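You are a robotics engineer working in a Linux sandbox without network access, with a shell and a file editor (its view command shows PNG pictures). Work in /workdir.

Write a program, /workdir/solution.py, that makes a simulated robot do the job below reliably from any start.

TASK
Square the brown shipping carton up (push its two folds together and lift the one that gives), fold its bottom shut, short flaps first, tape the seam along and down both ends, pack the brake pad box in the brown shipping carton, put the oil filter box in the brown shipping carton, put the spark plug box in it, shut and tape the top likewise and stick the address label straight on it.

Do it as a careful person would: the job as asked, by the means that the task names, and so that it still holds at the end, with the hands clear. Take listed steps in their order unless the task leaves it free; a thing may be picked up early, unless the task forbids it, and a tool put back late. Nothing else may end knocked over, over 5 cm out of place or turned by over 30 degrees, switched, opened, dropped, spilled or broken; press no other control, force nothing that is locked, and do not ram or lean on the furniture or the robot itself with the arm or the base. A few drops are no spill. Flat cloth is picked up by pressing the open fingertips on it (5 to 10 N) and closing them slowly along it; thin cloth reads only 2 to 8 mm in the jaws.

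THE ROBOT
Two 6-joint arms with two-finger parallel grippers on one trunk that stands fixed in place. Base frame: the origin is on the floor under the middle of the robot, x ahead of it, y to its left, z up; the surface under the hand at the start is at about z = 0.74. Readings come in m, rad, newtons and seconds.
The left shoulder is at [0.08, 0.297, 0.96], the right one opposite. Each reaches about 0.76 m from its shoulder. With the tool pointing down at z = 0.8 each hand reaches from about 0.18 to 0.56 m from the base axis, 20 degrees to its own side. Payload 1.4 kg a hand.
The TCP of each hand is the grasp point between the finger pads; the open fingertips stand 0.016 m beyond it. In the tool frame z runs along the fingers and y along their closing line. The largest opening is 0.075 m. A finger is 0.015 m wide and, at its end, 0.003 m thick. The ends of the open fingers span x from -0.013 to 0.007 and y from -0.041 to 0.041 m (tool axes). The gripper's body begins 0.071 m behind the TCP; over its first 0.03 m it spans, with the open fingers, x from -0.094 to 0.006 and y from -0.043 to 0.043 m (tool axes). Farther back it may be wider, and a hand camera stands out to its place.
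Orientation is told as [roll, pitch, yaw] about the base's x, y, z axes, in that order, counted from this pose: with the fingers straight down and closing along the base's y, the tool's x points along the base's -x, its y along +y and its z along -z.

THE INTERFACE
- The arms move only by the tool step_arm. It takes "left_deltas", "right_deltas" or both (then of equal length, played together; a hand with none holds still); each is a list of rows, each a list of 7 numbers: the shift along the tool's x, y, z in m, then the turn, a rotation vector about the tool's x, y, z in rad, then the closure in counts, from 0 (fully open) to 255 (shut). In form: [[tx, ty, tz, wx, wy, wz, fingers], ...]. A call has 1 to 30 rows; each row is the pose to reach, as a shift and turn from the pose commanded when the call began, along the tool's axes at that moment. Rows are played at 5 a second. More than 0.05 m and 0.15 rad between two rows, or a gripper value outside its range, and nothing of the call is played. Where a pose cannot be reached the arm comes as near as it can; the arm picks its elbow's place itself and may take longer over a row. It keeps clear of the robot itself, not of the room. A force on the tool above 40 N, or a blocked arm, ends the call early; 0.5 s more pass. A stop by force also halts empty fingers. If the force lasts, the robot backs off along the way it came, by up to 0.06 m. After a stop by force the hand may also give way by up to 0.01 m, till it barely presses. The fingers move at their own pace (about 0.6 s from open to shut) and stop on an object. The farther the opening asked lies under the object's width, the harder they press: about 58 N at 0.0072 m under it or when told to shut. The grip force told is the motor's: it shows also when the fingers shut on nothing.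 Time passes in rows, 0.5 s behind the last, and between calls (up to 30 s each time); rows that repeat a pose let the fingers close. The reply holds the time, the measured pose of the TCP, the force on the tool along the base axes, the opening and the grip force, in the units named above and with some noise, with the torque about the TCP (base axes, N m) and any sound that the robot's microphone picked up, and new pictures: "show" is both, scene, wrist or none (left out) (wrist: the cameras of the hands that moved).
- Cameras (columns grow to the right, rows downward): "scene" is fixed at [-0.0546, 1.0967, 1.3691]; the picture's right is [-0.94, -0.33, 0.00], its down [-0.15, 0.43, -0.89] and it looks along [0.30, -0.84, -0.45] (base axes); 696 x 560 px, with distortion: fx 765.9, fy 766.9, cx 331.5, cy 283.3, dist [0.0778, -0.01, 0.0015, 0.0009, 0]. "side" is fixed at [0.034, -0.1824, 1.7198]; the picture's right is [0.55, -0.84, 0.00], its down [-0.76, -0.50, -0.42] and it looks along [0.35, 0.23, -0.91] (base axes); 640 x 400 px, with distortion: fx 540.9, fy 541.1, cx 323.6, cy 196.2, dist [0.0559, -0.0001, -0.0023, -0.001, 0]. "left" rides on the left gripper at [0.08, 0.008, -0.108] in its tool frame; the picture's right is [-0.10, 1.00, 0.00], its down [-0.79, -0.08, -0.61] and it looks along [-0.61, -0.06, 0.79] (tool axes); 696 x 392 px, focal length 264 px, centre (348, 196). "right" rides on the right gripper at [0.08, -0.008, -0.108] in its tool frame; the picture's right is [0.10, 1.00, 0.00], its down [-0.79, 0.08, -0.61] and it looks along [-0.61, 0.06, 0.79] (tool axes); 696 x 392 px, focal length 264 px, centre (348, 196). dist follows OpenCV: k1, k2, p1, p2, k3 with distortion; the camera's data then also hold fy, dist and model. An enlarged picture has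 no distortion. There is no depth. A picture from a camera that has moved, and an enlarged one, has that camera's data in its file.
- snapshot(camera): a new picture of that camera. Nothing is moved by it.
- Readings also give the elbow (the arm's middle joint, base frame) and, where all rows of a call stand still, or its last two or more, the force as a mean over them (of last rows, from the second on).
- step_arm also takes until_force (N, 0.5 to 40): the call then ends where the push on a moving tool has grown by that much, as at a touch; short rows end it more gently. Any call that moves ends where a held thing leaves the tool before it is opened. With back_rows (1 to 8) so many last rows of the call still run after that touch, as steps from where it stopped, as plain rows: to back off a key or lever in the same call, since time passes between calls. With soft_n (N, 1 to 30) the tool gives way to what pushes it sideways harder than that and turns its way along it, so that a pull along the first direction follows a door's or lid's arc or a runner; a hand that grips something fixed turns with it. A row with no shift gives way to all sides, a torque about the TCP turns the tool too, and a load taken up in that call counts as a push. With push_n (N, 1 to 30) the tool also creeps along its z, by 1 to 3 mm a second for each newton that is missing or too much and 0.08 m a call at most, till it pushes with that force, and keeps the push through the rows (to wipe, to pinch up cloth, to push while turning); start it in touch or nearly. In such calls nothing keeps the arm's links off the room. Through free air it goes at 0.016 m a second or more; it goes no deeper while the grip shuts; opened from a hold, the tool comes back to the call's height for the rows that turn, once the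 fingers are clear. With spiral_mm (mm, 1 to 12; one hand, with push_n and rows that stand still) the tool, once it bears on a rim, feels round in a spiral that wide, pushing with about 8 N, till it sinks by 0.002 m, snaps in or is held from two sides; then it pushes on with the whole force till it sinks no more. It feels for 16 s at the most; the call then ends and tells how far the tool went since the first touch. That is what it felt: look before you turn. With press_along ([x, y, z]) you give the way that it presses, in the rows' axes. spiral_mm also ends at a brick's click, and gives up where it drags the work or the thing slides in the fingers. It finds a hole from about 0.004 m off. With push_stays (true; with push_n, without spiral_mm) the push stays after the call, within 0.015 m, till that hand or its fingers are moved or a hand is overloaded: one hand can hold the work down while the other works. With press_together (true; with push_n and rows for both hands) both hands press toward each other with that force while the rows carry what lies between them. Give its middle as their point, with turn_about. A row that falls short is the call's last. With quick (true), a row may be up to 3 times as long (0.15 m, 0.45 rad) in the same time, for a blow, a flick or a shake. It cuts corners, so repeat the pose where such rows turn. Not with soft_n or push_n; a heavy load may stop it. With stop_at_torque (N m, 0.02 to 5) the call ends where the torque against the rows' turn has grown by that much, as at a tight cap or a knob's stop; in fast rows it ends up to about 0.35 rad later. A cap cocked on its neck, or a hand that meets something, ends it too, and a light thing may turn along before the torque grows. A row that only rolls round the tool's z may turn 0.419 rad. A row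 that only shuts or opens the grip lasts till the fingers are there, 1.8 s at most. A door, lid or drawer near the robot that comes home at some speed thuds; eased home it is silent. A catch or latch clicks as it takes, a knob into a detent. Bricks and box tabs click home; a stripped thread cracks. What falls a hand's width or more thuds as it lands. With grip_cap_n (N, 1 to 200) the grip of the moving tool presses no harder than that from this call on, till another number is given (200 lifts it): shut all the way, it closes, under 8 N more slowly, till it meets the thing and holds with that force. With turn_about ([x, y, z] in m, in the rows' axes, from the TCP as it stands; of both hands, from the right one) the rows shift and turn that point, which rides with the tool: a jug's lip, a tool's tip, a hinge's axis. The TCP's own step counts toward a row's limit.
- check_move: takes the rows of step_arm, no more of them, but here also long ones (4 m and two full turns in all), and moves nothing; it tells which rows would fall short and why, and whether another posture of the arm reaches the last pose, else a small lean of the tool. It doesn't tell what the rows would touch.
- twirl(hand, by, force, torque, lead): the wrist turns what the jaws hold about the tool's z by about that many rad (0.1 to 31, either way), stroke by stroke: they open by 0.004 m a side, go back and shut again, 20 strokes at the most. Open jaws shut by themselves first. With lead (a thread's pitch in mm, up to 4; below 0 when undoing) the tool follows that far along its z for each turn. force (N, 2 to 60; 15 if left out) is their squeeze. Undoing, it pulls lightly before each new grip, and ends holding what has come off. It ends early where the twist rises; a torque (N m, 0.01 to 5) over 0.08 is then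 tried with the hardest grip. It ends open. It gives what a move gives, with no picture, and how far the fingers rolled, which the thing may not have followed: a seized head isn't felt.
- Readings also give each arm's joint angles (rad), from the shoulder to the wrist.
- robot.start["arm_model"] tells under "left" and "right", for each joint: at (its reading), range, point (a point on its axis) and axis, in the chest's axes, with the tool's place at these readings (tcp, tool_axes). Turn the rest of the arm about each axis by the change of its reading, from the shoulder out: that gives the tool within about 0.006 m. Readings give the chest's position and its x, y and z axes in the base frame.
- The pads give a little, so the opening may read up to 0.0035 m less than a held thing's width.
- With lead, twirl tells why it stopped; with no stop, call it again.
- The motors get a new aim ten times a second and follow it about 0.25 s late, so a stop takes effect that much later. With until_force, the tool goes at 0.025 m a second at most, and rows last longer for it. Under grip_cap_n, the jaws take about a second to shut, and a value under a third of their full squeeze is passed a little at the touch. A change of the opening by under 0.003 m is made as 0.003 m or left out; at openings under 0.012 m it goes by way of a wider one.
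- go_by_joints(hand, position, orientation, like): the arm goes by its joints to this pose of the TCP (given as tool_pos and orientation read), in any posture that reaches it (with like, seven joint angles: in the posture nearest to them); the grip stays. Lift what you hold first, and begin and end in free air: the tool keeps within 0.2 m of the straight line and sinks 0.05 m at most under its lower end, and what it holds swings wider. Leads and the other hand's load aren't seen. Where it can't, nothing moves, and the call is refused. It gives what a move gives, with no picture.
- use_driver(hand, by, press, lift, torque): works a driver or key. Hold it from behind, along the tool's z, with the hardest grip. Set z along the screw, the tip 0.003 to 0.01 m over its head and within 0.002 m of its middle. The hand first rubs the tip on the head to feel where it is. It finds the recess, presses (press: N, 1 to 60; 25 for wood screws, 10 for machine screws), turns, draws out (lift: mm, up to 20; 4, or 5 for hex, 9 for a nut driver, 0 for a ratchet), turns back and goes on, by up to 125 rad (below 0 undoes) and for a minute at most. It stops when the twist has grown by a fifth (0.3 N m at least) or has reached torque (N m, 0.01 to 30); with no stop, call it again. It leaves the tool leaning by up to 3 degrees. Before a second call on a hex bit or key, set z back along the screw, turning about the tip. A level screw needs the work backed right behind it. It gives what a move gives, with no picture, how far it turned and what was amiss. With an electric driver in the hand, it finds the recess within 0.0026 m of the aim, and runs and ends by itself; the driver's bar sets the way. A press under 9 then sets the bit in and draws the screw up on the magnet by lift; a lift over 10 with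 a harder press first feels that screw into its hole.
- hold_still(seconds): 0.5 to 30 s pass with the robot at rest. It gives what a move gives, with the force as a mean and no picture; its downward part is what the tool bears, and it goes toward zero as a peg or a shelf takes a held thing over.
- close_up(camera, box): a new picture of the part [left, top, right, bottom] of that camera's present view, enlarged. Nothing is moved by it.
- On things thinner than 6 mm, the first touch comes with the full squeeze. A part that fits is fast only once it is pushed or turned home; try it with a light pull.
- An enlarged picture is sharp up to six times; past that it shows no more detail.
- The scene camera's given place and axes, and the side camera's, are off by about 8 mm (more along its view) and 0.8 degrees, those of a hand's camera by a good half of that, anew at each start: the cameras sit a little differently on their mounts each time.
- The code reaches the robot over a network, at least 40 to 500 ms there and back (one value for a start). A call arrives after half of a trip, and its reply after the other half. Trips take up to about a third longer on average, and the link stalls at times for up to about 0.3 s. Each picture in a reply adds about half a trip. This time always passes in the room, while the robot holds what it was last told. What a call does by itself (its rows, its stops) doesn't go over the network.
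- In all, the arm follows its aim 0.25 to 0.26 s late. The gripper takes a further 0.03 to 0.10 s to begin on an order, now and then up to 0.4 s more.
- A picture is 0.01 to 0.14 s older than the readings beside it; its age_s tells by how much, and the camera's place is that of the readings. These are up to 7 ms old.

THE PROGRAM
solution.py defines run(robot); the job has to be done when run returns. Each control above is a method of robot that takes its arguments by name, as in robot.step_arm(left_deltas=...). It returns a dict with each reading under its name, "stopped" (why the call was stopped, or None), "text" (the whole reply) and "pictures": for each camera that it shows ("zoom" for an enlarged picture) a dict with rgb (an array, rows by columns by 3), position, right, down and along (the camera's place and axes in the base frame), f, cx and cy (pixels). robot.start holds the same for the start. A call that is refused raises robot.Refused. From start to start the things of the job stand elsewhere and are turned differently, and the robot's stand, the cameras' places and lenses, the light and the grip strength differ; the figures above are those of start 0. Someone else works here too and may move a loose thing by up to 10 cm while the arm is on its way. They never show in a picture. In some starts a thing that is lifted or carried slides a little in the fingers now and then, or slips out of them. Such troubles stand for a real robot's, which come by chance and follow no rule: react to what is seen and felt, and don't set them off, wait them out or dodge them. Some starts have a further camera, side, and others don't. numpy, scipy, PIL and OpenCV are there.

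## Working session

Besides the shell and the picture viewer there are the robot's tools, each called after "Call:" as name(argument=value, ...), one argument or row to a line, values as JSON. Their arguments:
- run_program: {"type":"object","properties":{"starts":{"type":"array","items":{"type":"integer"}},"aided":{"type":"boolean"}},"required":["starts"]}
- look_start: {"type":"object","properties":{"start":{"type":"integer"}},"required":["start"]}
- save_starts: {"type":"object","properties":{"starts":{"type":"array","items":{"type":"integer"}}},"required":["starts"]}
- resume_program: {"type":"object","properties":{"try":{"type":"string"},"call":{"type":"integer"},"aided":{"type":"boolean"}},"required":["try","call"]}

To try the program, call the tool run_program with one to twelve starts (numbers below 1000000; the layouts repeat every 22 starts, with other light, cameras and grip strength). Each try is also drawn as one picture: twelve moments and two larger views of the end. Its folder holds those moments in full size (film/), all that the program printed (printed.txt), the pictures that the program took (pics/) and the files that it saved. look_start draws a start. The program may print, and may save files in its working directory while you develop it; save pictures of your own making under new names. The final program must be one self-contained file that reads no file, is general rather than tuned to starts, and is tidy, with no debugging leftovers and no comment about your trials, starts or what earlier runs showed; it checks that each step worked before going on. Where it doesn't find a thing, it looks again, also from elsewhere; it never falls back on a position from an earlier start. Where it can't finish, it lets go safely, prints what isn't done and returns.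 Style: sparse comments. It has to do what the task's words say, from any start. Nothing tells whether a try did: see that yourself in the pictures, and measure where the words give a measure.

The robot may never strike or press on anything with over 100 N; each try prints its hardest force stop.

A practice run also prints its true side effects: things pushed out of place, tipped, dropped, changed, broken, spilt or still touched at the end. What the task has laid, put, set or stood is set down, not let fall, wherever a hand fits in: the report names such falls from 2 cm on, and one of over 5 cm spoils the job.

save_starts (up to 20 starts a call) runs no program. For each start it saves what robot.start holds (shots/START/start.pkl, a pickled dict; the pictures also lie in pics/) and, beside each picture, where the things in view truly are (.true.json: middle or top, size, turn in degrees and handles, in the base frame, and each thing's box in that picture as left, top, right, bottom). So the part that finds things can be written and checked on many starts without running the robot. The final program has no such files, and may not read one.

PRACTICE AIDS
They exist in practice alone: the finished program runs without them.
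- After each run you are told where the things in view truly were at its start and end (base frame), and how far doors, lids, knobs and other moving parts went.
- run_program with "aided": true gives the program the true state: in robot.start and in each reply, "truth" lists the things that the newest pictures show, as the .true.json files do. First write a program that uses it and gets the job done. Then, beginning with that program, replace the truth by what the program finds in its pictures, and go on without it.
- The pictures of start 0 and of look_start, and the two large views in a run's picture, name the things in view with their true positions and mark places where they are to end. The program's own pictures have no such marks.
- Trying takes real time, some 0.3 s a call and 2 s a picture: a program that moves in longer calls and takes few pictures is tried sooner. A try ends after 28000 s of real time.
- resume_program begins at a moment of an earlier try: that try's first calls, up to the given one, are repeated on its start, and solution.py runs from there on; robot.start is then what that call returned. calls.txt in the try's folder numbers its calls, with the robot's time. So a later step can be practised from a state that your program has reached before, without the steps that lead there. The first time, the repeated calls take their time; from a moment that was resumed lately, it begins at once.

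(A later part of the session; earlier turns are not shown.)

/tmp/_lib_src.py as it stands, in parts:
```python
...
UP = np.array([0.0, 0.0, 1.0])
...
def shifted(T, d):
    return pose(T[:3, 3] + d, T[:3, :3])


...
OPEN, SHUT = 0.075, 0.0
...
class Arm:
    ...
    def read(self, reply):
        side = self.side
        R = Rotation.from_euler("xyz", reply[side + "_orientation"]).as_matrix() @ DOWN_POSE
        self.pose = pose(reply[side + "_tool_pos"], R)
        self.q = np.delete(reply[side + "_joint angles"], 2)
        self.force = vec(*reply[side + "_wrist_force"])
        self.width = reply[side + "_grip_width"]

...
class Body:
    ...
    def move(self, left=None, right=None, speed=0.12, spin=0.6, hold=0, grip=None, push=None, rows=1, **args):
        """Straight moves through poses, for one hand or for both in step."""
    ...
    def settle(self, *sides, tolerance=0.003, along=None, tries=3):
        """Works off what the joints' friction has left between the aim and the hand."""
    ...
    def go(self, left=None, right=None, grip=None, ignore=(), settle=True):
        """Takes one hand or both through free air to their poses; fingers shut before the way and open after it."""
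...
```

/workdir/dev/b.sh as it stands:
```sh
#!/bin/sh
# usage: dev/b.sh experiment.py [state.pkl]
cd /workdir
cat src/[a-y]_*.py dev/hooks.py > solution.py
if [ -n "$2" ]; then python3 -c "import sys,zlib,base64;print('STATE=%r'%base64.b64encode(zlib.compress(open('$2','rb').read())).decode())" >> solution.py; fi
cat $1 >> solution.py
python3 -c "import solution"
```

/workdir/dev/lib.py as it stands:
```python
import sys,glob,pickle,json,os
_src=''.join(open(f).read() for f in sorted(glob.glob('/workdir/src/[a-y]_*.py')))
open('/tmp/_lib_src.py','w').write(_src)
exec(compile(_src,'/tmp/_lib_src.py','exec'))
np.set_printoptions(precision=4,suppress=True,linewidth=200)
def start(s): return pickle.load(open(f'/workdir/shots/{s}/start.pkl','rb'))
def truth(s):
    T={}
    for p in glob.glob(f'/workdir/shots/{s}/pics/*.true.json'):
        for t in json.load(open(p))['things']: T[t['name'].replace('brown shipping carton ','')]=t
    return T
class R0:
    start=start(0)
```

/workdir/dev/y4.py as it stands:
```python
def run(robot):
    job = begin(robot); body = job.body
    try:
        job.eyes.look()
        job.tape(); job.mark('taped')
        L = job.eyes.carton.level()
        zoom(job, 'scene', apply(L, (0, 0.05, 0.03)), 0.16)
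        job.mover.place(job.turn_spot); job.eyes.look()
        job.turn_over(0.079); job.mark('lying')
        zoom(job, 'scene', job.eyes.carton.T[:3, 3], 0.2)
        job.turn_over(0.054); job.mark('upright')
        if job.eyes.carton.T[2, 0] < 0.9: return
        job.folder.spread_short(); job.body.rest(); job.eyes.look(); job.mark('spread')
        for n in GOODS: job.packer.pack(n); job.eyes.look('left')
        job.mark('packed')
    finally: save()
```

```bash
cd /workdir; cat src/j_tape.py src/y_job.py dev/hooks.py
```

```text
# ---------------------------------------------------------------- taping

class Taper(Worker):
    GRASP = pose((0.035, 0, 0.024), down(math.pi, rad(-10)))
    HOLD = tip_at(vec(0, 0.07, LID), down(rad(-90), rad(38)))
    ANCHORS = [tip_at(vec(0.05, 0.02, LID), leaning(down(rad(spin)), heading(rad(way)), rad(lean)))
               for lean in (62, 52, 70) for way in (30, 10, 50) for spin in (-90, -135, -45)]
    # The roller's way: along the seam, over the lid, the handle's lean in degrees, and the push ahead and down.
    NEAR_END = [(-0.119, -0.047, 0, 0, 0), (-0.119, -0.047, 0, 5.5, 0), (-0.119, -0.02, 0, 5, -1), (-0.119, -0.002, 2, 3, -1),
                (-0.117, 0.016, 5, 1.5, -0.5), (-0.1, 0.015, 10, 1, 0), (-0.097, 0.012, 12, 1, 5)]
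    NEAR_HALF = [(-0.07, 0.012, 15, 1, 6), (-0.04, 0.012, 15, 1, 8), (-0.01, 0.012, 15, 1, 9)]
    FAR_HALF = [(0.02, 0.012, 22, 1, 7), (0.05, 0.012, 30, 1, 7), (0.08, 0.012, 38, 1, 7), (0.096, 0.012, 42, 1, 6)]
    FAR_END = [(0.105, 0.012, 42, 1, 1), (0.124, 0.008, 42, 0.5, 0), (0.121, -0.008, 42, -3, 0.5), (0.121, -0.028, 42, -5, 1),
               (0.121, -0.047, 42, -5, 1)]
    CUT = [(0.135, -0.047, 42, 0, 0), (0.16, -0.02, 35, 0.5, 0), (0.19, 0.02, 25, 1, 0), (0.21, 0.04, 20, 1, 0)]

    @staticmethod
    def gun_at(L, along, height, tilt, across=0.0):
        """The gun upright over the seam, with its roller here and its handle leaning ahead by the tilt."""
        R = axes(vec(-1, 0, 0), x=vec(0, -math.sin(rad(tilt)), -math.cos(rad(tilt))))
        return L @ pose(vec(across, along, LID + height), R) @ pose(-ROLLER)

    def seize(self, H):
        body, G = self.body, self.eyes.poses["gun"]
        body.go(right=shifted(G @ H, 0.06 * UP), grip={"right": 0.06})
        body.move(right=shifted(G @ H, 0.008 * UP), speed=0.08)
        body.settle("right")
        body.move(right=G @ H, speed=0.04)
        body.grip("right", SHUT)
        self.eyes.take("gun")
        self.hold(H)
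        body.move(right=shifted(G @ H, 0.03 * UP), speed=0.05, hold=1)
        print('width', body.right.width)  # dev

    def hold(self, H):
        arm, self.H = self.body.right, H
        arm.carried = np.c_[apply(inv(H), GUN_BALLS[:, :3]), GUN_BALLS[:, 3]]
        arm.weight, arm.weight_at, arm.push_at = GUN_WEIGHT, apply(inv(H), (0.12, 0.015, 0.029)), apply(inv(H), ROLLER)

    def lay(self, G):
        body, T = self.body, G @ self.H
        body.go(right=shifted(T, 0.04 * UP))
        body.move(right=shifted(T, 0.002 * UP), speed=0.04, hold=1)
        body.right.let_go()
        body.move(right=T, hold=1)
        body.grip("right", 0.06)
        body.move(right=shifted(T, 0.07 * UP))
        self.eyes.put("gun", G)

    def shift_gun(self, goal):
        body, G = self.body, self.eyes.poses["gun"]
        options = [pose((0.03, 0, 0.024), down(0, rad(p))) for p in (30, 15, 45, 0)]
        H, merit = body.best("right", options, lambda H: [shifted(F @ H, z * UP) for F in (G, goal) for z in (0, 0.07)], ignore=("gun", "table"))
        print('shift gun', merit)  # dev
        self.seize(H)
        self.lay(goal)

    def hold_flaps(self, L):
        body, T = self.body, L @ self.HOLD
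        body.go(left=shifted(T, 0.06 * UP), grip={"left": OPEN})
        body.move(left=shifted(T, 0.035 * UP), speed=0.05)
        body.move(left=T, push={"left": -10 * UP}, speed=0.04, hold=1)
        body.move(push={"left": -12 * UP}, grip={"left": 0.034}, rows=3, hold=2)
        self.check('held')

    def roll(self, L, way, held=True):
        """Leads the roller along the way; a left hand that holds the carton bears against its push."""
        body, ahead = self.body, L[:3, 1]
        for along, height, tilt, forward, downward in way:
            push = {"right": forward * ahead - downward * UP}
            if held:
                push["left"] = -12 * UP - 0.6 * forward * ahead
            body.move(right=self.gun_at(L, along, height, tilt, self.across) @ self.H, push=push, speed=0.04, hold=1, rows=2)
            self.across -= 0.7 * apply(inv(L) @ body.right.pose @ inv(self.H), ROLLER)[0]
            self.gun_report(f'{along} {height}')

    def best_anchor(self, L, ignore=()):
        """Where the left fingertips can press the carton on the table, clear of the gun's way down the far end."""
        body = self.body
        way = [solve("right", self.gun_at(L, *row[:3]) @ self.H)[0] for row in (self.FAR_END[1], self.FAR_END[-1], self.CUT[-1])]
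        Q = np.array([solve("left", L @ A)[0] for A in self.ANCHORS])
        clear = (np.min([body.room("left", ("",), 0, q)(Q)[:, 0] for q in way], 0) - 0.025) / 0.03
        k, merit = body.best("left", np.argsort(-clear, kind="stable")[:14], lambda k: [shifted(L @ self.ANCHORS[k], 0.03 * UP)],
                             lambda k: clear[k], ignore=ignore, width=0)
        return self.ANCHORS[k], merit

    def anchor(self, L):
        body = self.body
        A, merit = self.best_anchor(L)
        print('anchor', merit, A[:3, 2])  # dev
        body.go(left=shifted(L @ A, 0.03 * UP), grip={"left": SHUT})
        body.move(left=shifted(L @ A, 0.004 * UP), speed=0.05)
        body.move(push={"left": -12 * UP}, rows=4, hold=1)

    def tape(self):
        body, eyes = self.body, self.eyes
        self.seize(self.GRASP)
        self.hold_flaps(self.carton.level())
        body.go(right=self.gun_at(self.carton.level(), -0.16, -0.04, 0) @ self.H)
        eyes.look()
        self.hold(eyes.gun_in_hand(self.H))
        L, self.across = self.carton.level(), 0.0
        body.move(right=self.gun_at(L, -0.135, -0.047, 0) @ self.H)
        body.settle("right")
        self.mark('ready')
        self.finish_tape(L)

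    def finish_tape(self, L):
        body = self.body
        self.roll(L, self.NEAR_END + self.NEAR_HALF)
        body.move(left=shifted(body.left.aim, 0.012 * UP), push={"left": STILL}, speed=0.02)
        body.move(left=shifted(body.left.aim, 0.05 * UP + 0.07 * L[:3, 1] + 0.04 * L[:3, 0]))
        body.go(left=pose((0.4, 0.45, 1.0), down(0, 0.6)))
        self.roll(L, self.FAR_HALF, held=False)
        self.anchor(L)
        self.mark('anchored')
        self.roll(L, self.FAR_END + self.CUT)
        body.move(left=shifted(body.left.aim, 0.04 * UP + 0.04 * L[:3, 0]), push=SLACK, speed=0.06)
        body.rest("left")


# ---------------------------------------------------------------- the job

class Job:
    def __init__(self, robot):
        self.body = Body(robot)
        self.eyes = Eyes(self.body)
        self.mover, self.folder, self.taper, self.packer, self.labeller = (
            kind(self.body, self.eyes) for kind in (Mover, Folder, Taper, Packer, Labeller))

    def on_table(self, points):
        """How far the points stay inside the table's edges."""
        local = apply(inv(self.eyes.poses["table"]), points)
        return min(local[:, 0].min(), 0.6 - np.abs(local[:, 1]).max())

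    def taping_merits(self, spot):
        body, taper, loose = self.body, self.taper, ("carton", "gun", *GOODS)
        yield self.on_table(apply(spot, [(x, y, 0) for x in (-0.08, 0.08) for y in (-0.11, 0.11)])) / 0.02
        for height in (0.127, 0.054):
            L = shifted(spot, height * UP)
            way = [taper.gun_at(L, *row[:3]) @ taper.GRASP for row in ((-0.15, -0.047, 0), taper.NEAR_HALF[0], taper.FAR_END[-1], taper.CUT[-1])]
            taper.hold(taper.GRASP)
            merits = body.merit("right", way, loose, 0.022), taper.best_anchor(L, loose)[1]
            body.right.let_go()
            yield from merits
            yield body.merit("left", [L @ taper.HOLD], loose)
            yield from (self.mover.best_pinch(side, [L, shifted(self.turn_spot, height * UP)], loose)[1] for side in SIDES)

    def plan(self):
        eyes, body = self.eyes, self.body
        x = max(0.38, min(eyes.carton.floor()[0, 3] + 0.02, 0.5))
        feeder = eyes.poses["feeder"]
        self.flat_spot = pose((x, 0.02 if feeder[0, 3] > x + 0.2 else max(0.02, feeder[1, 3] + 0.415), TABLE))
        self.turn_spot = pose((x, 0.02, TABLE))
        spots = [pose((x, y, TABLE), rz(rad(yaw))) for yaw in (55, 50, 60, 45) for y in (-0.06, -0.03, -0.09, 0, -0.12)
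                 for x in (0.44, 0.42, 0.46, 0.4, 0.48, 0.5)]
        self.tape_spot, merit = choose(spots, self.taping_merits, 0.8)
        print('tape spot', self.tape_spot[:3, 3], deg(azimuth(self.tape_spot[:3, 0])), np.round(list(self.taping_merits(self.tape_spot)), 1))  # dev
        self.gun_home = G = eyes.poses["gun"]
        shifts = sorted(itertools.product(np.arange(-0.2, 0.01, 0.04), np.arange(-0.06, 0.1, 0.03)), key=np.linalg.norm)
        stations = [pose(apply(G, ROLL * (1, 1, 0)) + (*shift, 0), rz(rad(yaw))) @ pose(-ROLL * (1, 1, 0)) for shift in shifts for yaw in (35, 25, 45, 55)]

        def clear(S):
            balls = apply(S, GUN_BALLS[:, :3])
            return min(self.on_table(balls[5:]) / 0.02, (box_distance(balls, body.boxes["feeder"]) - GUN_BALLS[:, 3]).min() / 0.025)
        self.gun_station, merit = body.best("right", stations, lambda S: [shifted(S @ Taper.GRASP, z * UP) for z in (0, 0.08)],
                                            lambda S: min(0.6, clear(S)), ignore=("gun", "table"))
        print('station', self.gun_station[:3, 3], deg(azimuth(self.gun_station[:3, 0])), merit)  # dev

    def make_room(self):
        eyes, B, target = self.eyes, self.eyes.carton.floor(), self.flat_spot
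        zones = [(blend(B, target, t) @ pose((0, -0.075, 0)), vec(0.137, 0.19, 1)) for t in (0.3, 0.6, 1)]
        zones += [(target @ pose((0, 0.1, 0)), vec(0.137, 0.09, 1)), (self.tape_spot, vec(0.12, 0.17, 1))]
        for name in GOODS:
            T, half = self.body.boxes[name]
            outline = apply(T, half * np.array(list(itertools.product((-1, 0, 1), (-1, 1), (0,)))))
            easy = self.packer.handy(name, eyes.poses[name], self.turn_spot) > 0.3
            if not easy or min(box_distance(outline, zone).min() for zone in zones) < 0:
                grid = np.array([(x, y, TABLE) for x in np.arange(target[0, 3] - 0.04, 0.66, 0.03) for y in np.arange(0.1, target[1, 3] + 0.4, 0.03)])
                clear = np.min([box_distance(grid, zone) for zone in zones]
                               + [box_distance(grid, self.body.boxes[other]) - 0.03 for other in GOODS if other != name], 0)
                grid = grid[clear > np.linalg.norm(half[:2]) + 0.005]
                self.packer.shift_box(name, grid[np.argsort(np.linalg.norm(grid[:, :2] - (0.42, 0.3), axis=1))][:8, :2], self.turn_spot)

    def square(self):
        for height in (0.005, 0.004, 0.0065, 0.003, 0.008):
            if (np.array(gap(self.eyes.carton.floor(), self.flat_spot)) > (0.015, 0.08)).any():
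                self.mover.slide_flat(self.flat_spot)
                self.eyes.look()
            B = self.folder.open_carton(height)
            if B is not None:
                self.folder.overbend(B)
            self.eyes.look()
            if abs(self.eyes.carton.angle - math.pi / 2) < rad(15):
                return
        raise Failed("the carton does not open")

    def turn_over(self, *heights):
        for height in heights:
            self.mover.turn(self.turn_spot, height)
            self.eyes.look()

    def shut(self):
        deepest = 149
        for _ in range(4):
            self.folder.fold_short(deepest)
            self.eyes.look()
            carton = self.eyes.carton
            lacking = 91 - deg(min(carton.flaps[side, carton.upper_end()] for side in SIDES))
            if lacking < 3.5:
                break
            deepest = min(deepest + lacking, 162)
        self.mark('short')
        self.mover.place(self.tape_spot)
        self.eyes.look()
        for side in SIDES:
            self.folder.fold_long(side)
            self.eyes.look()

    def tape(self):
        self.taper.tape()
        self.taper.lay(self.gun_station)
        self.eyes.look()


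import base64, pickle, re, time
np.set_printoptions(precision=4, suppress=True, linewidth=200)
LOG = []
TRUTH = {}
SEEN = {}
COUNT = [0]
_call = Body.call
def note_truth(r):
    if r.get('truth') is not None:
        SEEN.clear(); SEEN.update({t['name'].replace('brown shipping carton ', ''): t for t in r['truth']}); TRUTH.update(SEEN)
def call(self, name, **kw):
    t = time.time()
    r = _call(self, name, **kw)
    COUNT[0] += 1; note_truth(r)
    LOG.append(dict(n=COUNT[0], name=name, kw=kw, r={k: v for k, v in r.items() if k != 'pictures'}, real=time.time() - t,
                    pics={k: {a: b for a, b in p.items() if a != 'rgb'} for k, p in (r.get('pictures') or {}).items()}, aim={s: a.aim.copy() for s, a in self.arm.items()}))
    if r.get('stopped') and 'as much as was asked' not in r['stopped']: print('  STOP', COUNT[0], r['stopped'][:90])
    for x in r['text'].split('\n'):
        if not re.match(r'(clock|taken|hardest|stops so|left_|right_|chest|stopped|\w+ joints allow|[\d.]+ times|$)', x): print('  msg', COUNT[0], x[:170])
    return r
Body.call = call
JOB = []
def mark(_, tag):
    job = JOB[0]
    if any(m[0] == tag for m in MARKS): tag += '2'
    MARKS.append((tag, COUNT[0]))
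    keep = lambda o, drop: {k: plain(v) for k, v in vars(o).items() if k not in drop}
    state = dict(n=COUNT[0], truth=TRUTH, marks=MARKS, arms={s: keep(a, ()) for s, a in job.body.arm.items()}, body=keep(job.body, ('robot', 'arm', 'left', 'right')),
                 eyes=job.eyes.state(), job=keep(job, ('body', 'eyes', *WORKERS)), **{w: keep(getattr(job, w), ('body', 'eyes')) for w in WORKERS})
    pickle.dump(state, open(f'state_{tag}.pkl', 'wb'))
    print('MARK', tag, COUNT[0], 't', next((l['r']['clock'] for l in LOG[::-1] if 'clock' in l['r']), 0))
MARKS = []
WORKERS = ('mover', 'folder', 'taper', 'packer', 'labeller')
def plain(o):
    if type(o).__module__ == Body.__module__ and not isinstance(o, type): return {'@': type(o).__name__, 'v': {k: plain(v) for k, v in vars(o).items()}}
    if isinstance(o, dict): return {k: plain(v) for k, v in o.items()}
    if isinstance(o, list): return [plain(v) for v in o]
    return o
def unplain(d):
    if isinstance(d, dict) and '@' in d:
        o = object.__new__(globals()[d['@']]); vars(o).update({k: unplain(v) for k, v in d['v'].items()}); return o
    if isinstance(d, dict): return {k: unplain(v) for k, v in d.items()}
    if isinstance(d, list): return [unplain(v) for v in d]
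    return d
def restore(job, d):
    COUNT[0] = d['n']; TRUTH.update(d['truth']); MARKS[:] = d['marks']
    for s in SIDES: vars(job.body.arm[s]).update(unplain(d['arms'][s]))
    vars(job.body).update(unplain(d['body'])); vars(job).update(unplain(d['job'])); job.eyes.restore(d['eyes'])
    for w in WORKERS: vars(getattr(job, w)).update(unplain(d[w]))
def begin(robot):
    job = Job(robot); JOB[:] = [job]
    if 'STATE' in globals():
        import zlib
        restore(job, pickle.loads(zlib.decompress(base64.b64decode(STATE))))
    note_truth(robot.start)
    return job
def true_carton(T=None, guess=None):
    T = SEEN if T is None else T
    angle = next((rad(T[k]['now']) if k != 'back wall' else math.pi - rad(T[k]['now']) for k in ('left wall', 'right wall', 'back wall') if k in T), guess.angle if guess else rad(2))
    c = Carton(np.eye(4), angle, guess.flaps if guess else None)
    for w, e in c.flaps:
        if f'{w} {e} flap' in T: c.flaps[w, e] = rad(T[f'{w} {e} flap']['now'])
    A, B = [], []
    for k, (P, _) in c.panels().items():
        n = 'brown shipping carton' if k == 'front' else k + (' flap' if ' ' in k else ' wall')
        if n in T and (k != 'front' or T[n]['size'][2] < 0.01): A.append(P[:3, 3]); B.append(T[n]['centre'])
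    if len(A) < 3: return guess
    A, B = np.array(A), np.array(B)
    R = Rotation.align_vectors(B - B.mean(0), A - A.mean(0))[0].as_matrix()
    c.T = pose(B.mean(0) - R @ A.mean(0), R); c.res = np.abs(apply(c.T, A) - B).max()
    return c
def brief(job, tag=''):
    job = JOB[0]; c = true_carton(guess=job.eyes.carton); b = job.body
    fl = ' '.join(f'{w[0]}{e[0]}={deg(a):.0f}' for (w, e), a in c.flaps.items() if abs(a) > 0.04 and (e == c.upper_end() or abs(deg(a) - 90) > 2.5))
    print(f"#{COUNT[0]} {tag}: th={deg(c.angle):.0f} {fl} c={(1000*c.T[:3,3]).round().astype(int)} yaw={deg(azimuth(c.T[:3,1]))-90:.0f} turn={deg(math.atan2(-c.T[2,0],c.T[2,2])):.0f} tilt={deg(math.asin(c.T[2,1])):.0f} FL={b.left.force.round().astype(int)} FR={b.right.force.round().astype(int)}")
def err(arm): return f"e={np.round(1000*(arm.pose[:3,3]-arm.aim[:3,3]),1)} dq={np.round(np.degrees(arm.q-arm.aim_q),1)} F={arm.force} w={arm.width}"
def zoom(job, cam, pt, size):
    b = job.body
    p = b.robot.start['pictures'].get(cam) if cam in ('scene', 'side') else None
    if p is None: p = b.call('snapshot', camera=cam)['pictures'][cam]
    d = pt - p['position']; z = d @ p['along']; u = p['cx'] + p['f'] * (d @ p['right']) / z; v = p['cy'] + p['f'] * (d @ p['down']) / z
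    w = size * p['f'] / z; h = w * p['rgb'].shape[0] / p['rgb'].shape[1]
    try: b.call('close_up', camera=cam, box=[int(max(0, u - w)), int(max(0, v - h)), int(min(p['rgb'].shape[1], u + w)), int(min(p['rgb'].shape[0], v + h))])
    except b.robot.Refused as e: print(e)
def check(job, tag):
    brief(job, tag + ' ' + ' '.join(f"{s[0]}e={np.round(1000*(a.pose[:3,3]-a.aim[:3,3])).astype(int)}" for s, a in job.body.arm.items()))
Worker.check = Job.check = check
Worker.mark = Job.mark = mark
def true_pose(t, z=None): return pose((*t['centre'][:2], TABLE if z is None else z), rz(rad(t['yaw'])))
class TruthEyes:
    def __init__(self, body): self.body, self.poses, self.carton, self.gone = body, {}, None, []
    def state(self): return plain({k: v for k, v in vars(self).items() if k != 'body'})
    def restore(self, d): vars(self).update(unplain(d))
    def survey(self):
        self.look('scene', 'left', 'right')
        self.body.go(right=pose((0.36, -0.45, 0.98), down(rad(-10), 0.1))); self.look('right')
        self.body.go(right=pose((0.4, -0.28, 0.98), down(rad(20), 0.5))); self.look('right')
        self.poses['table'] = pose((self.carton.floor()[0, 3] - 0.17, -0.1, TABLE))
    def look(self, *cams):
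        for c in cams or ('scene',):
            keep(self, self.body.call('snapshot', camera=c)['pictures'], 'look')
            self.carton = true_carton(guess=self.carton)
            for n in GOODS:
                if n in SEEN and n not in self.gone: self.poses[n] = true_pose(SEEN[n])
            if 'label feeder' in SEEN: self.poses['feeder'] = true_pose(SEEN['label feeder']) @ pose(R=rz(math.pi / 2))
            if 'leaflet' in SEEN: self.poses['leaflet'] = true_pose(SEEN['leaflet']) @ pose(R=rz(math.pi / 2)) @ pose((-0.0965, 0, 0))
            if 'red tape gun' in SEEN and 'gun' not in self.gone:
                g = SEEN['red tape gun']; self.poses['gun'] = pose((*g['handles'][0][:2], TABLE), rz(rad(g['yaw'])))
        self.note()
    def note(self):
        B = dict(FIXED)
        B.update({'carton ' + n: b for n, b in self.carton.panels().items()})
        for n, T in self.poses.items():
            if n in GOODS: B[n] = (T @ pose((0, 0, GOODS[n][2] / 2)), GOODS[n] / 2)
            elif n != 'table': B.update(dict(gun=gun_boxes, feeder=feeder_boxes, leaflet=leaflet_boxes)[n](T))
        self.body.boxes = B
    def take(self, n): self.poses.pop(n); self.gone.append(n); self.note()
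    def put(self, n, T): self.poses[n] = T; self.gone.remove(n); self.note()
    def gun_in_hand(self, H):
        self.look('right'); P = self.body.right.pose
        return inv(true_gun(P @ inv(H))) @ P
if 'Eyes' not in globals(): Eyes = TruthEyes
def true_gun(guess):
    g = TRUTH['red tape gun']; h = vec(*g['handles'][0])
    a, b = unit(guess[:3, :3] @ vec(0.094, 0.0175, 0)), unit(g['centre'] - h)
    R = rot(np.cross(a, b)) @ guess[:3, :3]
    return pose(h - R @ vec(0, 0, 0.029), R)
def gun_report(taper, tag):
    b = taper.body; L = pose(true_carton(guess=taper.carton).T[:3, 3], taper.carton.level()[:3, :3]); G = b.right.pose @ inv(taper.H)
    at = lambda G: (1000 * (apply(inv(L), apply(G, ROLLER)) - (0, 0, 0.0543))).round().astype(int)
    brief(taper, f"{tag} read={at(G)} true={at(true_gun(G))}")
Worker.gun_report = gun_report
SHOTS = []
def keep(job, pictures, tag):
    for cam, p in pictures.items():
        SHOTS.append(dict(n=COUNT[0], tag=tag, cam=cam, pic={k: cv2.imencode('.png', v)[1] if k == 'rgb' else v for k, v in p.items()}, truth=dict(TRUTH), seen=list(SEEN),
                          arms={s: dict(pose=a.pose.copy(), q=a.q.copy(), width=a.width) for s, a in job.body.arm.items()}))
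def save():
    pickle.dump(LOG, open('log.pkl', 'wb')); pickle.dump(SHOTS, open('shots.pkl', 'wb'))
_paths = Body.paths
def paths(self, goals, ignore):
    t = time.time(); r = _paths(self, goals, ignore)
    if not r:
        names = [n for n in self.boxes if not n.startswith(tuple(ignore))] + ['other arm']
        for s, q in goals.items():
            d = self.room(s, ignore)(np.array([self.arm[s].aim_q, q]))
            print(f"  no path {s} {time.time() - t:.1f}s start {names[d[0].argmin()]} {d[0].min():.3f} goal {names[d[1].argmin()]} {d[1].min():.3f} slack {min((q - LOW).min(), (HIGH - q).min()):.2f}")
    return r
Body.paths = paths
```

```bash
cd /workdir; cat src/k_pack.py src/l_label.py; cd dev; cat lg.py; python3 lg.py ../runs/047_start13 179 206 left carton
```

```text
# ---------------------------------------------------------------- the goods

class Packer(Worker):
    # Where each box goes: across and along the carton, the hand's pitch in degrees, and the grip's offset from its middle.
    PLACES = {"brake pad box": (-0.029, 0.048, -15, 0.003), "oil filter box": (0.031, -0.004, 0, 0.0),
              "spark plug box": (-0.026, -0.054, 15, -0.015)}

    @staticmethod
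    def grasps(name, pitches, offset=0.0):
        """Tool poses that take a box across its width, in its frame on the table."""
        size = GOODS[name]
        turns = range(4) if size[0] == size[1] else (0, 2)
        return [pose(R=rz(k * math.pi / 2)) @ tip_at(vec(offset, 0, max(0.011, size[2] - 0.02)), down(0, rad(pitch)))
                for pitch in pitches for k in turns]

    def packing_grasps(self, name):
        return self.grasps(name, self.PLACES[name][2:3], self.PLACES[name][3])

    def ease(self, side, name, T):
        return self.body.merit(side, [T, shifted(T, 0.06 * UP)], ("table", name), GOODS[name][1] + 0.025)

    def handy(self, name, P, spot):
        """How well the left hand could take the box here once the open carton stands on the spot."""
        carton = shifted(spot, 0.15 * UP), vec(0.08, 0.165, 0.02)
        return max(self.body.merit("left", [P @ H, shifted(P @ H, 0.06 * UP)], ("table", "carton", name), OPEN, extra=[carton])
                   for H in self.packing_grasps(name))

    def pick(self, side, name, H):
        body, T, size = self.body, self.eyes.poses[name] @ H, GOODS[name]
        body.go(**{side: shifted(T, 0.06 * UP)}, grip={side: min(OPEN, size[1] + 0.025)})
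        body.move(**{side: T}, speed=0.08, hold=1)
        print('width', body.grip(side, SHUT, 12))  # dev
        self.eyes.take(name)
        body.move(**{side: shifted(T, 0.08 * UP)})
        reach = (size[0] - size[1]) / 2
        body.arm[side].carried = np.array([(*apply(inv(H), (x, 0, size[2] / 2)), size[1] * 0.6) for x in (-reach, 0, reach)])

    def set_down(self, side, name, T):
        """Lowers the box until it stands, lets go and draws the fingers out."""
        body = self.body
        body.move(**{side: shifted(T, 0.012 * UP)}, speed=0.06)
        body.touch(side, -0.025 * UP)
        print('set down', body.arm[side].pose[:3, 3] - T[:3, 3])  # dev
        body.grip(side, GOODS[name][1] + 0.01)
        body.arm[side].let_go()
        body.move(**{side: shifted(body.arm[side].aim, 0.055 * UP)}, speed=0.08)

    def shift_box(self, name, places, spot):
        """Moves a box to the first of the places from which it can be packed."""
        T = self.eyes.poses[name]
        options = [(self.ease(side, name, T @ H), side, H) for side in SIDES for H in self.grasps(name, (0, 15, -15, 30, 45))]
        options = sorted((o for o in options if o[0] > 0.1), key=lambda o: -round(o[0], 1))[:6]
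        goals = [pose((*place, TABLE), rz(rad(yaw))) for place in places for yaw in range(-90, 90, 30)]
        later = [self.handy(name, P, spot) for P in goals]
        plans = [(min(merit, self.ease(side, name, P @ F @ H), then, 0.6) - 0.001 * k, side, H, P @ F)
                 for merit, side, H in options for k, (P, then) in enumerate(zip(goals, later)) if then > 0.2
                 for F in (np.eye(4), pose(R=rz(math.pi)))]
        merit, side, H, P = max(plans, key=lambda plan: plan[0])
        print(name, merit, side, P[:3, 3])  # dev
        self.pick(side, name, H)
        self.body.go(**{side: shifted(P @ H, 0.05 * UP)})
        self.set_down(side, name, P @ H)
        self.eyes.put(name, P)

    def pack(self, name):
        body, L = self.body, self.carton.level()
        across, along, _, _ = self.PLACES[name]
        grasps = self.packing_grasps(name)
        H = max(grasps, key=lambda H: self.ease("left", name, self.eyes.poses[name] @ H))
        print(name, self.ease("left", name, self.eyes.poses[name] @ H))  # dev
        self.pick("left", name, H)

        def inside(share, height):
            R = leaning(rz(rad(-90)), vec(-1, 0, 0), share * across * 4.5)
            return eased("left", L @ pose((share * across, along, height - HINGE["left"]), R) @ grasps[0])
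        body.go(left=inside(0.2, 0.2))
        body.move(left=[inside(0.2, 0.14), inside(0.2, 0.085)], speed=0.08)
        body.settle("left")
        body.move(left=inside(1, 0.05), speed=0.05)
        self.check('inside')
        self.set_down("left", name, inside(1, 0))
        body.move(left=[inside(0.2, height) for height in (0.085, 0.14, 0.2)], speed=0.1)
        self.check('packed')


# ---------------------------------------------------------------- the label

class Labeller(Worker):
    THIRD, PINCHED = LABEL[0] / 3, 0.024

    @staticmethod
    def pointing(pitch):
        """The hand pointing ahead and down with one finger over the other."""
        return axes(vec(math.cos(pitch), 0, -math.sin(pitch)), y=UP)

    def taking(self, pitch):
        """Poses in front of the label's free end, round it, holding it, and away with it."""
        R, crease = self.pointing(pitch), vec(-0.026 - self.THIRD / 2, 0, FEEDER[2])
        held = crease - self.PINCHED * R[:, 2]
        points = [crease - (self.PINCHED + 0.028, 0, 0), crease - (self.PINCHED, 0, 0), held, held + (-0.02, 0, 0.04), held + (-0.02, 0, 0.12)]
        return [self.eyes.poses["feeder"] @ tip_at(p, R) for p in points]

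    def laying(self, M, pitch):
        """Poses that land the label's hanging end and then lay it flat round the middle of the frame."""
        R = self.pointing(pitch)
        points = [vec(LABEL[0] / 2 - 2 * self.THIRD * math.cos(a), 0, 2 * self.THIRD * math.sin(a)) - self.PINCHED * R[:, 2]
                  for a in np.linspace(pitch + rad(17), 0, 5)]
        return [M @ tip_at(p, R) for p in [points[0] + 0.03 * UP] + points]

    def stick(self):
        body, L = self.body, self.carton.level()
        M = L @ pose((-0.032, 0, LID), rz(rad(90)))
        pitch, m1 = body.best("right", np.radians([30, 38, 46, 54, 62]), self.taking, ignore=("feeder",), width=0.035)
        lay_pitch, m2 = body.best("right", np.radians([38, 30, 46]), lambda p: self.laying(M, p), ignore=("carton",), width=0.012)
        print('label', deg(pitch), m1, deg(lay_pitch), m2)  # dev
        before, around, holding, *away = self.taking(pitch)
        body.go(right=before, grip={"right": 0.035})
        body.move(right=around, speed=0.03, hold=1)
        body.move(right=holding, grip={"right": SHUT}, rows=3, hold=4)
        body.move(right=away, speed=0.05)
        body.right.carried = np.array([(0, -0.015, 0.07, 0.045)])
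        over, *lowering = self.laying(M, lay_pitch)
        body.go(right=over)
        body.move(right=lowering, speed=0.03, hold=1)
        body.right.let_go()
        self.check('laid')
        spots = [apply(M, (k * self.THIRD, side * 0.018, 0)) for k in (0, 1, -1) for side in (1, -1)]
        options = [leaning(down(rad(yaw), rad(pitch)), M[:3, 0], rad(lean)) for lean in (20, 0, 35) for yaw in (-40, -90, 0) for pitch in (15, 35)]
        R, merit = body.best("left", options, lambda R: [tip_at(p + 0.02 * UP, R) for p in spots[:4]], ignore=("carton",), width=0, alone=False)
        print('press', merit)  # dev
        body.go(left=tip_at(spots[0] + 0.03 * UP, R), grip={"left": SHUT})
        for k, spot in enumerate(spots):
            body.move(left=tip_at(spot + 0.015 * UP, R))
            body.move(left=tip_at(spot, R), push={"left": -6 * UP}, speed=0.03, hold=2)
            if k == 1:
                body.grip("right", 0.012)
                body.move(right=shifted(body.right.aim, -0.035 * M[:3, 0] + 0.005 * UP), speed=0.03)
                body.move(right=shifted(body.right.aim, -0.05 * M[:3, 0] + 0.06 * UP))
            body.move(left=tip_at(spot + 0.015 * UP, R), push={"left": STILL})
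        self.check('stuck')
import sys
from lib import *
L=pickle.load(open(sys.argv[1]+'/log.pkl','rb')); a,b=int(sys.argv[2]),int(sys.argv[3]); what=sys.argv[4:] or ['left','right']
for l in L:
    if a<=l['n']<=b:
        r=l['r']; o=f"{l['n']} {l['name'][:4]} t={r.get('clock')} n={max(len(l['kw'].get(s+'_deltas',[])) for s in SIDES)}"
        for s in SIDES:
            if s in what and s+'_tool_pos' in r:
                R=Rotation.from_euler("xyz", r[s+"_orientation"]).as_matrix()@DOWN_POSE; T=pose(r[s+'_tool_pos'],R)
                o+=f" | {s[0]} tip={apply(T,TIP).round(3)} e={np.round(1000*(T[:3,3]-l['aim'][s][:3,3])).astype(int)} F={np.round(r[s+'_wrist_force']).astype(int)} w={r[s+'_grip_width']}"
        for t in r.get('truth') or []:
            if any(w in t['name'] for w in what if w not in SIDES) and 'flap' not in t['name'] and 'wall' not in t['name'] and 'inside' not in t['name']: o+=f" | {t['name'][:9]} {t['centre']} y{t['yaw']} t{t.get('tilt')} {t.get('handles','')}"
        print(o, (r.get('stopped') or '')[:60])
179 snap t=None n=0 | brown shi [0.397, -0.111, 0.866] y-34.0 t90  
180 go_b t=309.0 n=0 | l tip=[0.33  0.024 0.866] e=[ 2 -2  1] F=[ 3 -3 -1] w=0.0 | brown shi [0.397, -0.111, 0.866] y-34.0 t90  
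181 step t=315.8 n=30 | l tip=[0.33  0.024 0.866] e=[ 2 -2  1] F=[ 2 -3 -1] w=0.0 | brown shi [0.397, -0.111, 0.866] y-34.0 t90  
182 step t=319.3 n=14 | l tip=[0.329 0.025 0.865] e=[ 1 -1  1] F=[ 2 -4 -1] w=0.0 | brown shi [0.397, -0.111, 0.866] y-34.0 t90  
183 step t=321.4 n=3 | l tip=[0.329 0.025 0.865] e=[ 1 -1  1] F=[ 2 -3 -1] w=0.0 | brown shi [0.397, -0.111, 0.866] y-34.0 t90  
184 step t=322.9 n=4 | l tip=[0.329 0.025 0.865] e=[ 1 -1  1] F=[ 2 -4 -1] w=0.0 | brown shi [0.397, -0.111, 0.866] y-34.0 t90  
185 step t=323.9 n=1 | l tip=[0.329 0.025 0.865] e=[ 1 -1  1] F=[ 3 -4 -1] w=0.0 | brown shi [0.397, -0.111, 0.866] y-34.0 t90  
186 step t=326.0 n=5 | l tip=[0.329 0.025 0.865] e=[ 1 -1  1] F=[ 2 -4 -1] w=0.0 | brown shi [0.397, -0.111, 0.866] y-34.0 t90  
187 step t=327.7 n=5 | l tip=[0.329 0.025 0.865] e=[ 1 -1  1] F=[ 3 -3 -1] w=0.0 | brown shi [0.397, -0.111, 0.866] y-34.0 t90  
188 go_b t=328.6 n=0 | l tip=[0.329 0.025 0.864] e=[2 0 0] F=[0 0 0] w=0.0 | brown shi [0.397, -0.111, 0.866] y-34.0 t90  
189 step t=333.8 n=22 | l tip=[ 0.382 -0.01   0.976] e=[-2  0 -4] F=[-5  4 -2] w=0.0 | brown shi [0.397, -0.111, 0.866] y-34.0 t90  
190 step t=335.7 n=3 | l tip=[ 0.387 -0.015  0.986] e=[ 3 -5  5] F=[-3  1  0] w=0.0749 | brown shi [0.398, -0.121, 0.866] y-30.0 t90  
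191 step t=336.8 n=2 | l tip=[ 0.386 -0.011  0.981] e=[ 2 -1  0] F=[ 2 -4  2] w=0.0749 | brown shi [0.398, -0.121, 0.866] y-30.0 t90  
192 step t=338.1 n=3 | l tip=[ 0.382 -0.007  0.953] e=[-2  3 -2] F=[-1  1  2] w=0.0749 | brown shi [0.396, -0.125, 0.866] y-29.0 t90  
193 step t=340.1 n=6 | l tip=[0.381 0.004 0.922] e=[-3 13  1] F=[-3  0 19] w=0.0749 | brown shi [0.397, -0.125, 0.866] y-28.0 t90  
194 step t=342.1 n=5 | l tip=[0.389 0.011 0.926] e=[ 5 19  6] F=[1 0 2] w=0.0327 | brown shi [0.392, -0.135, 0.866] y-28.0 t90  stopped in row 5 (left hand): the held thing left the tool; 
195 step t=343.6 n=4 | l tip=[0.387 0.01  0.922] e=[ 3 19  1] F=[-2  2 21] w=0.0327 | brown shi [0.392, -0.135, 0.866] y-28.0 t90  
196 step t=350.4 n=30 | l tip=[0.387 0.01  0.922] e=[ 3 18  1] F=[-3  3 21] w=0.0327 | brown shi [0.392, -0.135, 0.866] y-28.0 t90  
197 step t=354.0 n=14 | l tip=[0.387 0.01  0.922] e=[ 3 18  1] F=[-3  2 22] w=0.0327 | brown shi [0.392, -0.135, 0.866] y-28.0 t90  
198 step t=355.1 n=2 | l tip=[0.387 0.009 0.922] e=[ 3 18  1] F=[-2  1 20] w=0.0327 | brown shi [0.392, -0.135, 0.866] y-28.0 t90  
199 step t=356.2 n=2 | l tip=[0.387 0.009 0.922] e=[ 3 18  1] F=[-3  2 20] w=0.0327 | brown shi [0.392, -0.135, 0.866] y-28.0 t90  
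200 step t=357.4 n=2 | l tip=[0.387 0.009 0.922] e=[ 3 18  1] F=[-3  1 21] w=0.0327 | brown shi [0.392, -0.135, 0.866] y-28.0 t90  
201 snap t=None n=0 | brown shi [0.392, -0.135, 0.866] y-28.0 t90  
202 snap t=None n=0 | brown shi [0.392, -0.135, 0.866] y-28.0 t90  
203 step t=359.0 n=1 | l tip=[0.387 0.009 0.922] e=[ 3 18  1] F=[-2  1 22] w=0.0327 | brown shi [0.392, -0.135, 0.866] y-28.0 t90  
204 step t=360.1 n=2 | l tip=[0.387 0.009 0.922] e=[ 3 18  1] F=[-4  2 22] w=0.0327 | brown shi [0.392, -0.135, 0.866] y-28.0 t90  
205 step t=361.2 n=2 | l tip=[0.387 0.009 0.922] e=[ 3 18  1] F=[-3  2 22] w=0.0327 | brown shi [0.392, -0.135, 0.866] y-28.0 t90  
206 step t=362.3 n=2 | l tip=[0.387 0.009 0.922] e=[ 3 18  1] F=[-3  2 21] w=0.0327 | brown shi [0.392, -0.135, 0.866] y-28.0 t90  
```

```bash
cd /workdir; python3 - <<'E'
import re
p='src/j_tape.py'; s=open(p).read()
s=s.replace("""        body.go(left=shifted(T, 0.06 * UP), grip={"left": OPEN})
        body.move(left=shifted(T, 0.035 * UP), speed=0.05)""","""        body.go(left=shifted(T, 0.09 * UP), grip={"left": OPEN}, settle=False)
        body.move(left=shifted(T, 0.055 * UP), speed=0.08, hold=1)
        body.settle("left")
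        body.move(left=shifted(T, 0.035 * UP), speed=0.05)""")
open(p,'w').write(s)
E
sh dev/b.sh dev/y4.py runs/046_start13/state_replaced.pkl
```

```text
(no output)
```

Call:
resume_program(
  try="runs/046_start13",
  call=178,
  aided=true,
)

```text
start 13: the program ran to its end; ended at 511 s after 109 calls; force stops 0; side effects: none; picture: runs/048_start13/film.png
truly, at the start (base frame, m): brown shipping carton middle [0.36, -0.004, 0.742], turned -79.0 degrees; brake pad box middle [0.609, 0.14, 0.754], turned 154.0 degrees; brown shipping carton inside top [0.316, -0.013, 0.818], turned -79.0 degrees; oil filter box middle [0.461, 0.182, 0.761], turned 164.0 degrees; spark plug box middle [0.383, 0.281, 0.752], turned 52.0 degrees; address label middle [0.421, -0.406, 0.815], turned -84.0 degrees; brown shipping carton back bottom flap middle [0.3, -0.168, 0.751], turned to 0.0 degrees (shut 90.0, open 0.0); brown shipping carton back wall middle [0.387, -0.152, 0.751], turned to 178.0 degrees (shut 90.0, open 0.0); brown shipping carton right bottom flap middle [0.31, -0.197, 0.744], turned to -0.0 degrees (shut 90.0, open 0.0); brown shipping carton right wall middle [0.393, -0.181, 0.744], turned to 2.0 degrees (shut 90.0, open 0.0); brown shipping carton front bottom flap middle [0.272, -0.021, 0.742], turned to 0.0 degrees (shut 90.0, open 0.0); brown shipping carton left bottom flap middle [0.271, 0.009, 0.748], turned to 0.0 degrees (shut 90.0, open 0.0); brown shipping carton left wall middle [0.354, 0.025, 0.748], turned to 2.0 degrees (shut 90.0, open 0.0); brown shipping carton back top flap middle [0.475, -0.135, 0.751], turned to 0.0 degrees (shut 90.0, open 0.0); brown shipping carton left top flap middle [0.437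, 0.041, 0.748], turned to 0.0 degrees (shut 90.0, open 0.0); brown shipping carton right top flap middle [0.477, -0.165, 0.744], turned to -0.0 degrees (shut 90.0, open 0.0)
truly, at the end (base frame, m): brown shipping carton middle [0.38, 0.025, 0.895], turned -91.0 degrees; brake pad box middle [0.484, 0.371, 0.754], turned -91.0 degrees; oil filter box middle [0.34, 0.366, 0.761], turned -91.0 degrees; spark plug box middle [0.542, 0.223, 0.752], turned -57.0 degrees; address label middle [0.421, -0.406, 0.815], turned -84.0 degrees; brown shipping carton left wall middle [0.381, 0.128, 0.818], turned to 87.5 degrees (shut 90.0, open 0.0); brown shipping carton right wall middle [0.379, -0.085, 0.818], turned to 87.5 degrees (shut 90.0, open 0.0); brown shipping carton left bottom flap middle [0.428, 0.09, 0.82], turned to 89.9 degrees (shut 90.0, open 0.0); brown shipping carton right bottom flap middle [0.426, -0.048, 0.817], turned to 89.9 degrees (shut 90.0, open 0.0); brown shipping carton left top flap middle [0.296, 0.129, 0.818], turned to 0.0 degrees (shut 90.0, open 0.0); brown shipping carton right top flap middle [0.294, -0.084, 0.819], turned to -0.0 degrees (shut 90.0, open 0.0); brown shipping carton back bottom flap middle [0.43, 0.018, 0.78], turned to 90.2 degrees (shut 90.0, open 0.0); brown shipping carton front bottom flap middle [0.431, 0.024, 0.857], turned to 90.2 degrees (shut 90.0, open 0.0); brown shipping carton back wall middle [0.38, 0.018, 0.742], turned to 92.5 degrees (shut 90.0, open 0.0); brown shipping carton back top flap middle [0.291, 0.019, 0.743], turned to 1.2 degrees (shut 90.0, open 0.0); brown shipping carton front top flap middle [0.291, 0.026, 0.895], turned to 0.3 degrees (shut 90.0, open 0.0)
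truly, parts that move: brown shipping carton back bottom flap turns from 90 (shut) to 0 (open) degrees: 0 at the start, 0 to 90.3 on the way, 90.2 at the end; brown shipping carton back wall turns from 90 (shut) to 0 (open) degrees: 178 at the start, 92.5 to 178 on the way, 92.5 at the end; brown shipping carton right bottom flap turns from 90 (shut) to 0 (open) degrees: -0 at the start, -0 to 90.4 on the way, 89.9 at the end; brown shipping carton right wall turns from 90 (shut) to 0 (open) degrees: 2 at the start, 2 to 87.5 on the way, 87.5 at the end; brown shipping carton front bottom flap turns from 90 (shut) to 0 (open) degrees: 0 at the start, 0 to 90.4 on the way, 90.2 at the end; brown shipping carton left bottom flap turns from 90 (shut) to 0 (open) degrees: 0 at the start, 0 to 90.1 on the way, 89.9 at the end; brown shipping carton left wall turns from 90 (shut) to 0 (open) degrees: 2 at the start, 2 to 87.5 on the way, 87.5 at the end; brown shipping carton back top flap turns from 90 (shut) to 0 (open) degrees: 0 at the start, 0 to 5.4 on the way, 1.2 at the end
[-8  3 -2]: th=88 fb=90 bt=5 bb=90 lb=90 rb=90 c=[406 -10 880] yaw=27 turn=92 tilt=-3 FL=[ 1  2 -1] FR=[ 7 -6 -2]
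#258 carried -0.001 le=[ 3  0 -3] re=[-5  3  0]: th=88 fb=90 bt=5 bb=90 lb=90 rb=90 c=[379  24 881] yaw=-0 turn=93 tilt=-2 FL=[-4  5 -2] FR=[ 3 -5 -2]
#259 carried -0.001 le=[ 1 -2  1] re=[-4  0 -6]: th=88 fb=90 bt=5 bb=90 lb=90 rb=90 c=[378  21 866] yaw=1 turn=90 tilt=0 FL=[-1  5  5] FR=[ 1 -7  4]
#261 released le=[ 0 -1 -1] re=[0 0 1]: th=88 fb=90 bt=5 bb=90 lb=90 rb=90 c=[379  20 866] yaw=1 turn=90 tilt=-0 FL=[ 4 -1 -1] FR=[ 4  3 -2]
turn by 90.0 0.5551107306746598
{'left': ((40, 62), np.float64(0.5551107306746598)), 'right': ((40, 62), np.float64(0.7040832613013115))}
#266 pinched le=[-1 -6  1] re=[-2  5 -2]: th=88 fb=90 bt=5 bb=90 lb=90 rb=90 c=[378  21 867] yaw=0 turn=90 tilt=-0 FL=[-2  4 -1] FR=[-1 -4  0]
#268 carried -0.000 le=[ 2  0 -3] re=[ 1  1 -2]: th=88 fb=90 bt=5 bb=90 lb=90 rb=90 c=[386  22 899] yaw=-0 turn=112 tilt=-0 FL=[-4  5 -2] FR=[-5 -6 -2]
#269 carried 0.000 le=[ 0  0 -5] re=[ 2  0 -4]: th=88 fb=90 bt=5 bb=90 lb=90 rb=90 c=[397  21 886] yaw=-1 turn=145 tilt=1 FL=[-7  5 -2] FR=[-6 -6  0]
#270 carried 0.001 le=[-1  0 -6] re=[ 1 -1 -4]: th=88 fb=90 bt=5 bb=90 lb=90 rb=90 c=[388  20 826] yaw=-3 turn=180 tilt=2 FL=[-7  4  1] FR=[-7 -6  1]
#271 carried 0.001 le=[-3  2 -2] re=[2 1 5]: th=88 bt=5 c=[387  22 818] yaw=-2 turn=-180 tilt=-0 FL=[0 6 3] FR=[ 0 -6  5]
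#273 released le=[ 2 -2 -2] re=[1 0 2]: th=88 fb=90 bt=5 bb=90 lb=90 rb=90 c=[387  21 818] yaw=-2 turn=180 tilt=-0 FL=[-6 -1  2] FR=[-1  0  1]
MARK lying 274 t 488.3
turn by 90.0 0.6607479611229641
{'left': ((40, 62), np.float64(0.6774278154474093)), 'right': ((40, 62), np.float64(0.6607479611229641))}
#279 pinched le=[ 2 -5  3] re=[3 5 4]: th=88 fb=90 bb=90 lb=90 rb=90 c=[386  22 819] yaw=-2 turn=180 tilt=-0 FL=[-1  4  2] FR=[ 0 -4  0]
#281 carried -0.001 le=[8 0 4] re=[4 2 2]: th=88 fb=90 bb=90 lb=90 rb=90 c=[387  23 845] yaw=-3 turn=166 tilt=-0 FL=[ 1  5 -4] FR=[-1 -5 -4]
#282 carried -0.000 le=[ 5  0 -4] re=[ 4  1 -3]: th=88  c=[389  22 839] yaw=-2 turn=-161 tilt=0 FL=[-6  6  0] FR=[-7 -7  1]
#283 carried 0.000 le=[ 5  0 -3] re=[ 8  0 -1]: th=88  c=[380  22 818] yaw=-1 turn=-180 tilt=-0 FL=[-7  6  1] FR=[-7 -6  1]
#284 carried -0.000 le=[4 0 8] re=[8 0 5]: th=88  c=[380  22 818] yaw=-1 turn=-180 tilt=-0 FL=[-1  7  6] FR=[-3 -7  4]
#286 released le=[ 6 -2 -2] re=[ 3  0 -3]: th=88  c=[380  22 818] yaw=-1 turn=-180 tilt=-0 FL=[-6  0  2] FR=[2 0 0]
MARK upright 287 t 510.6
```

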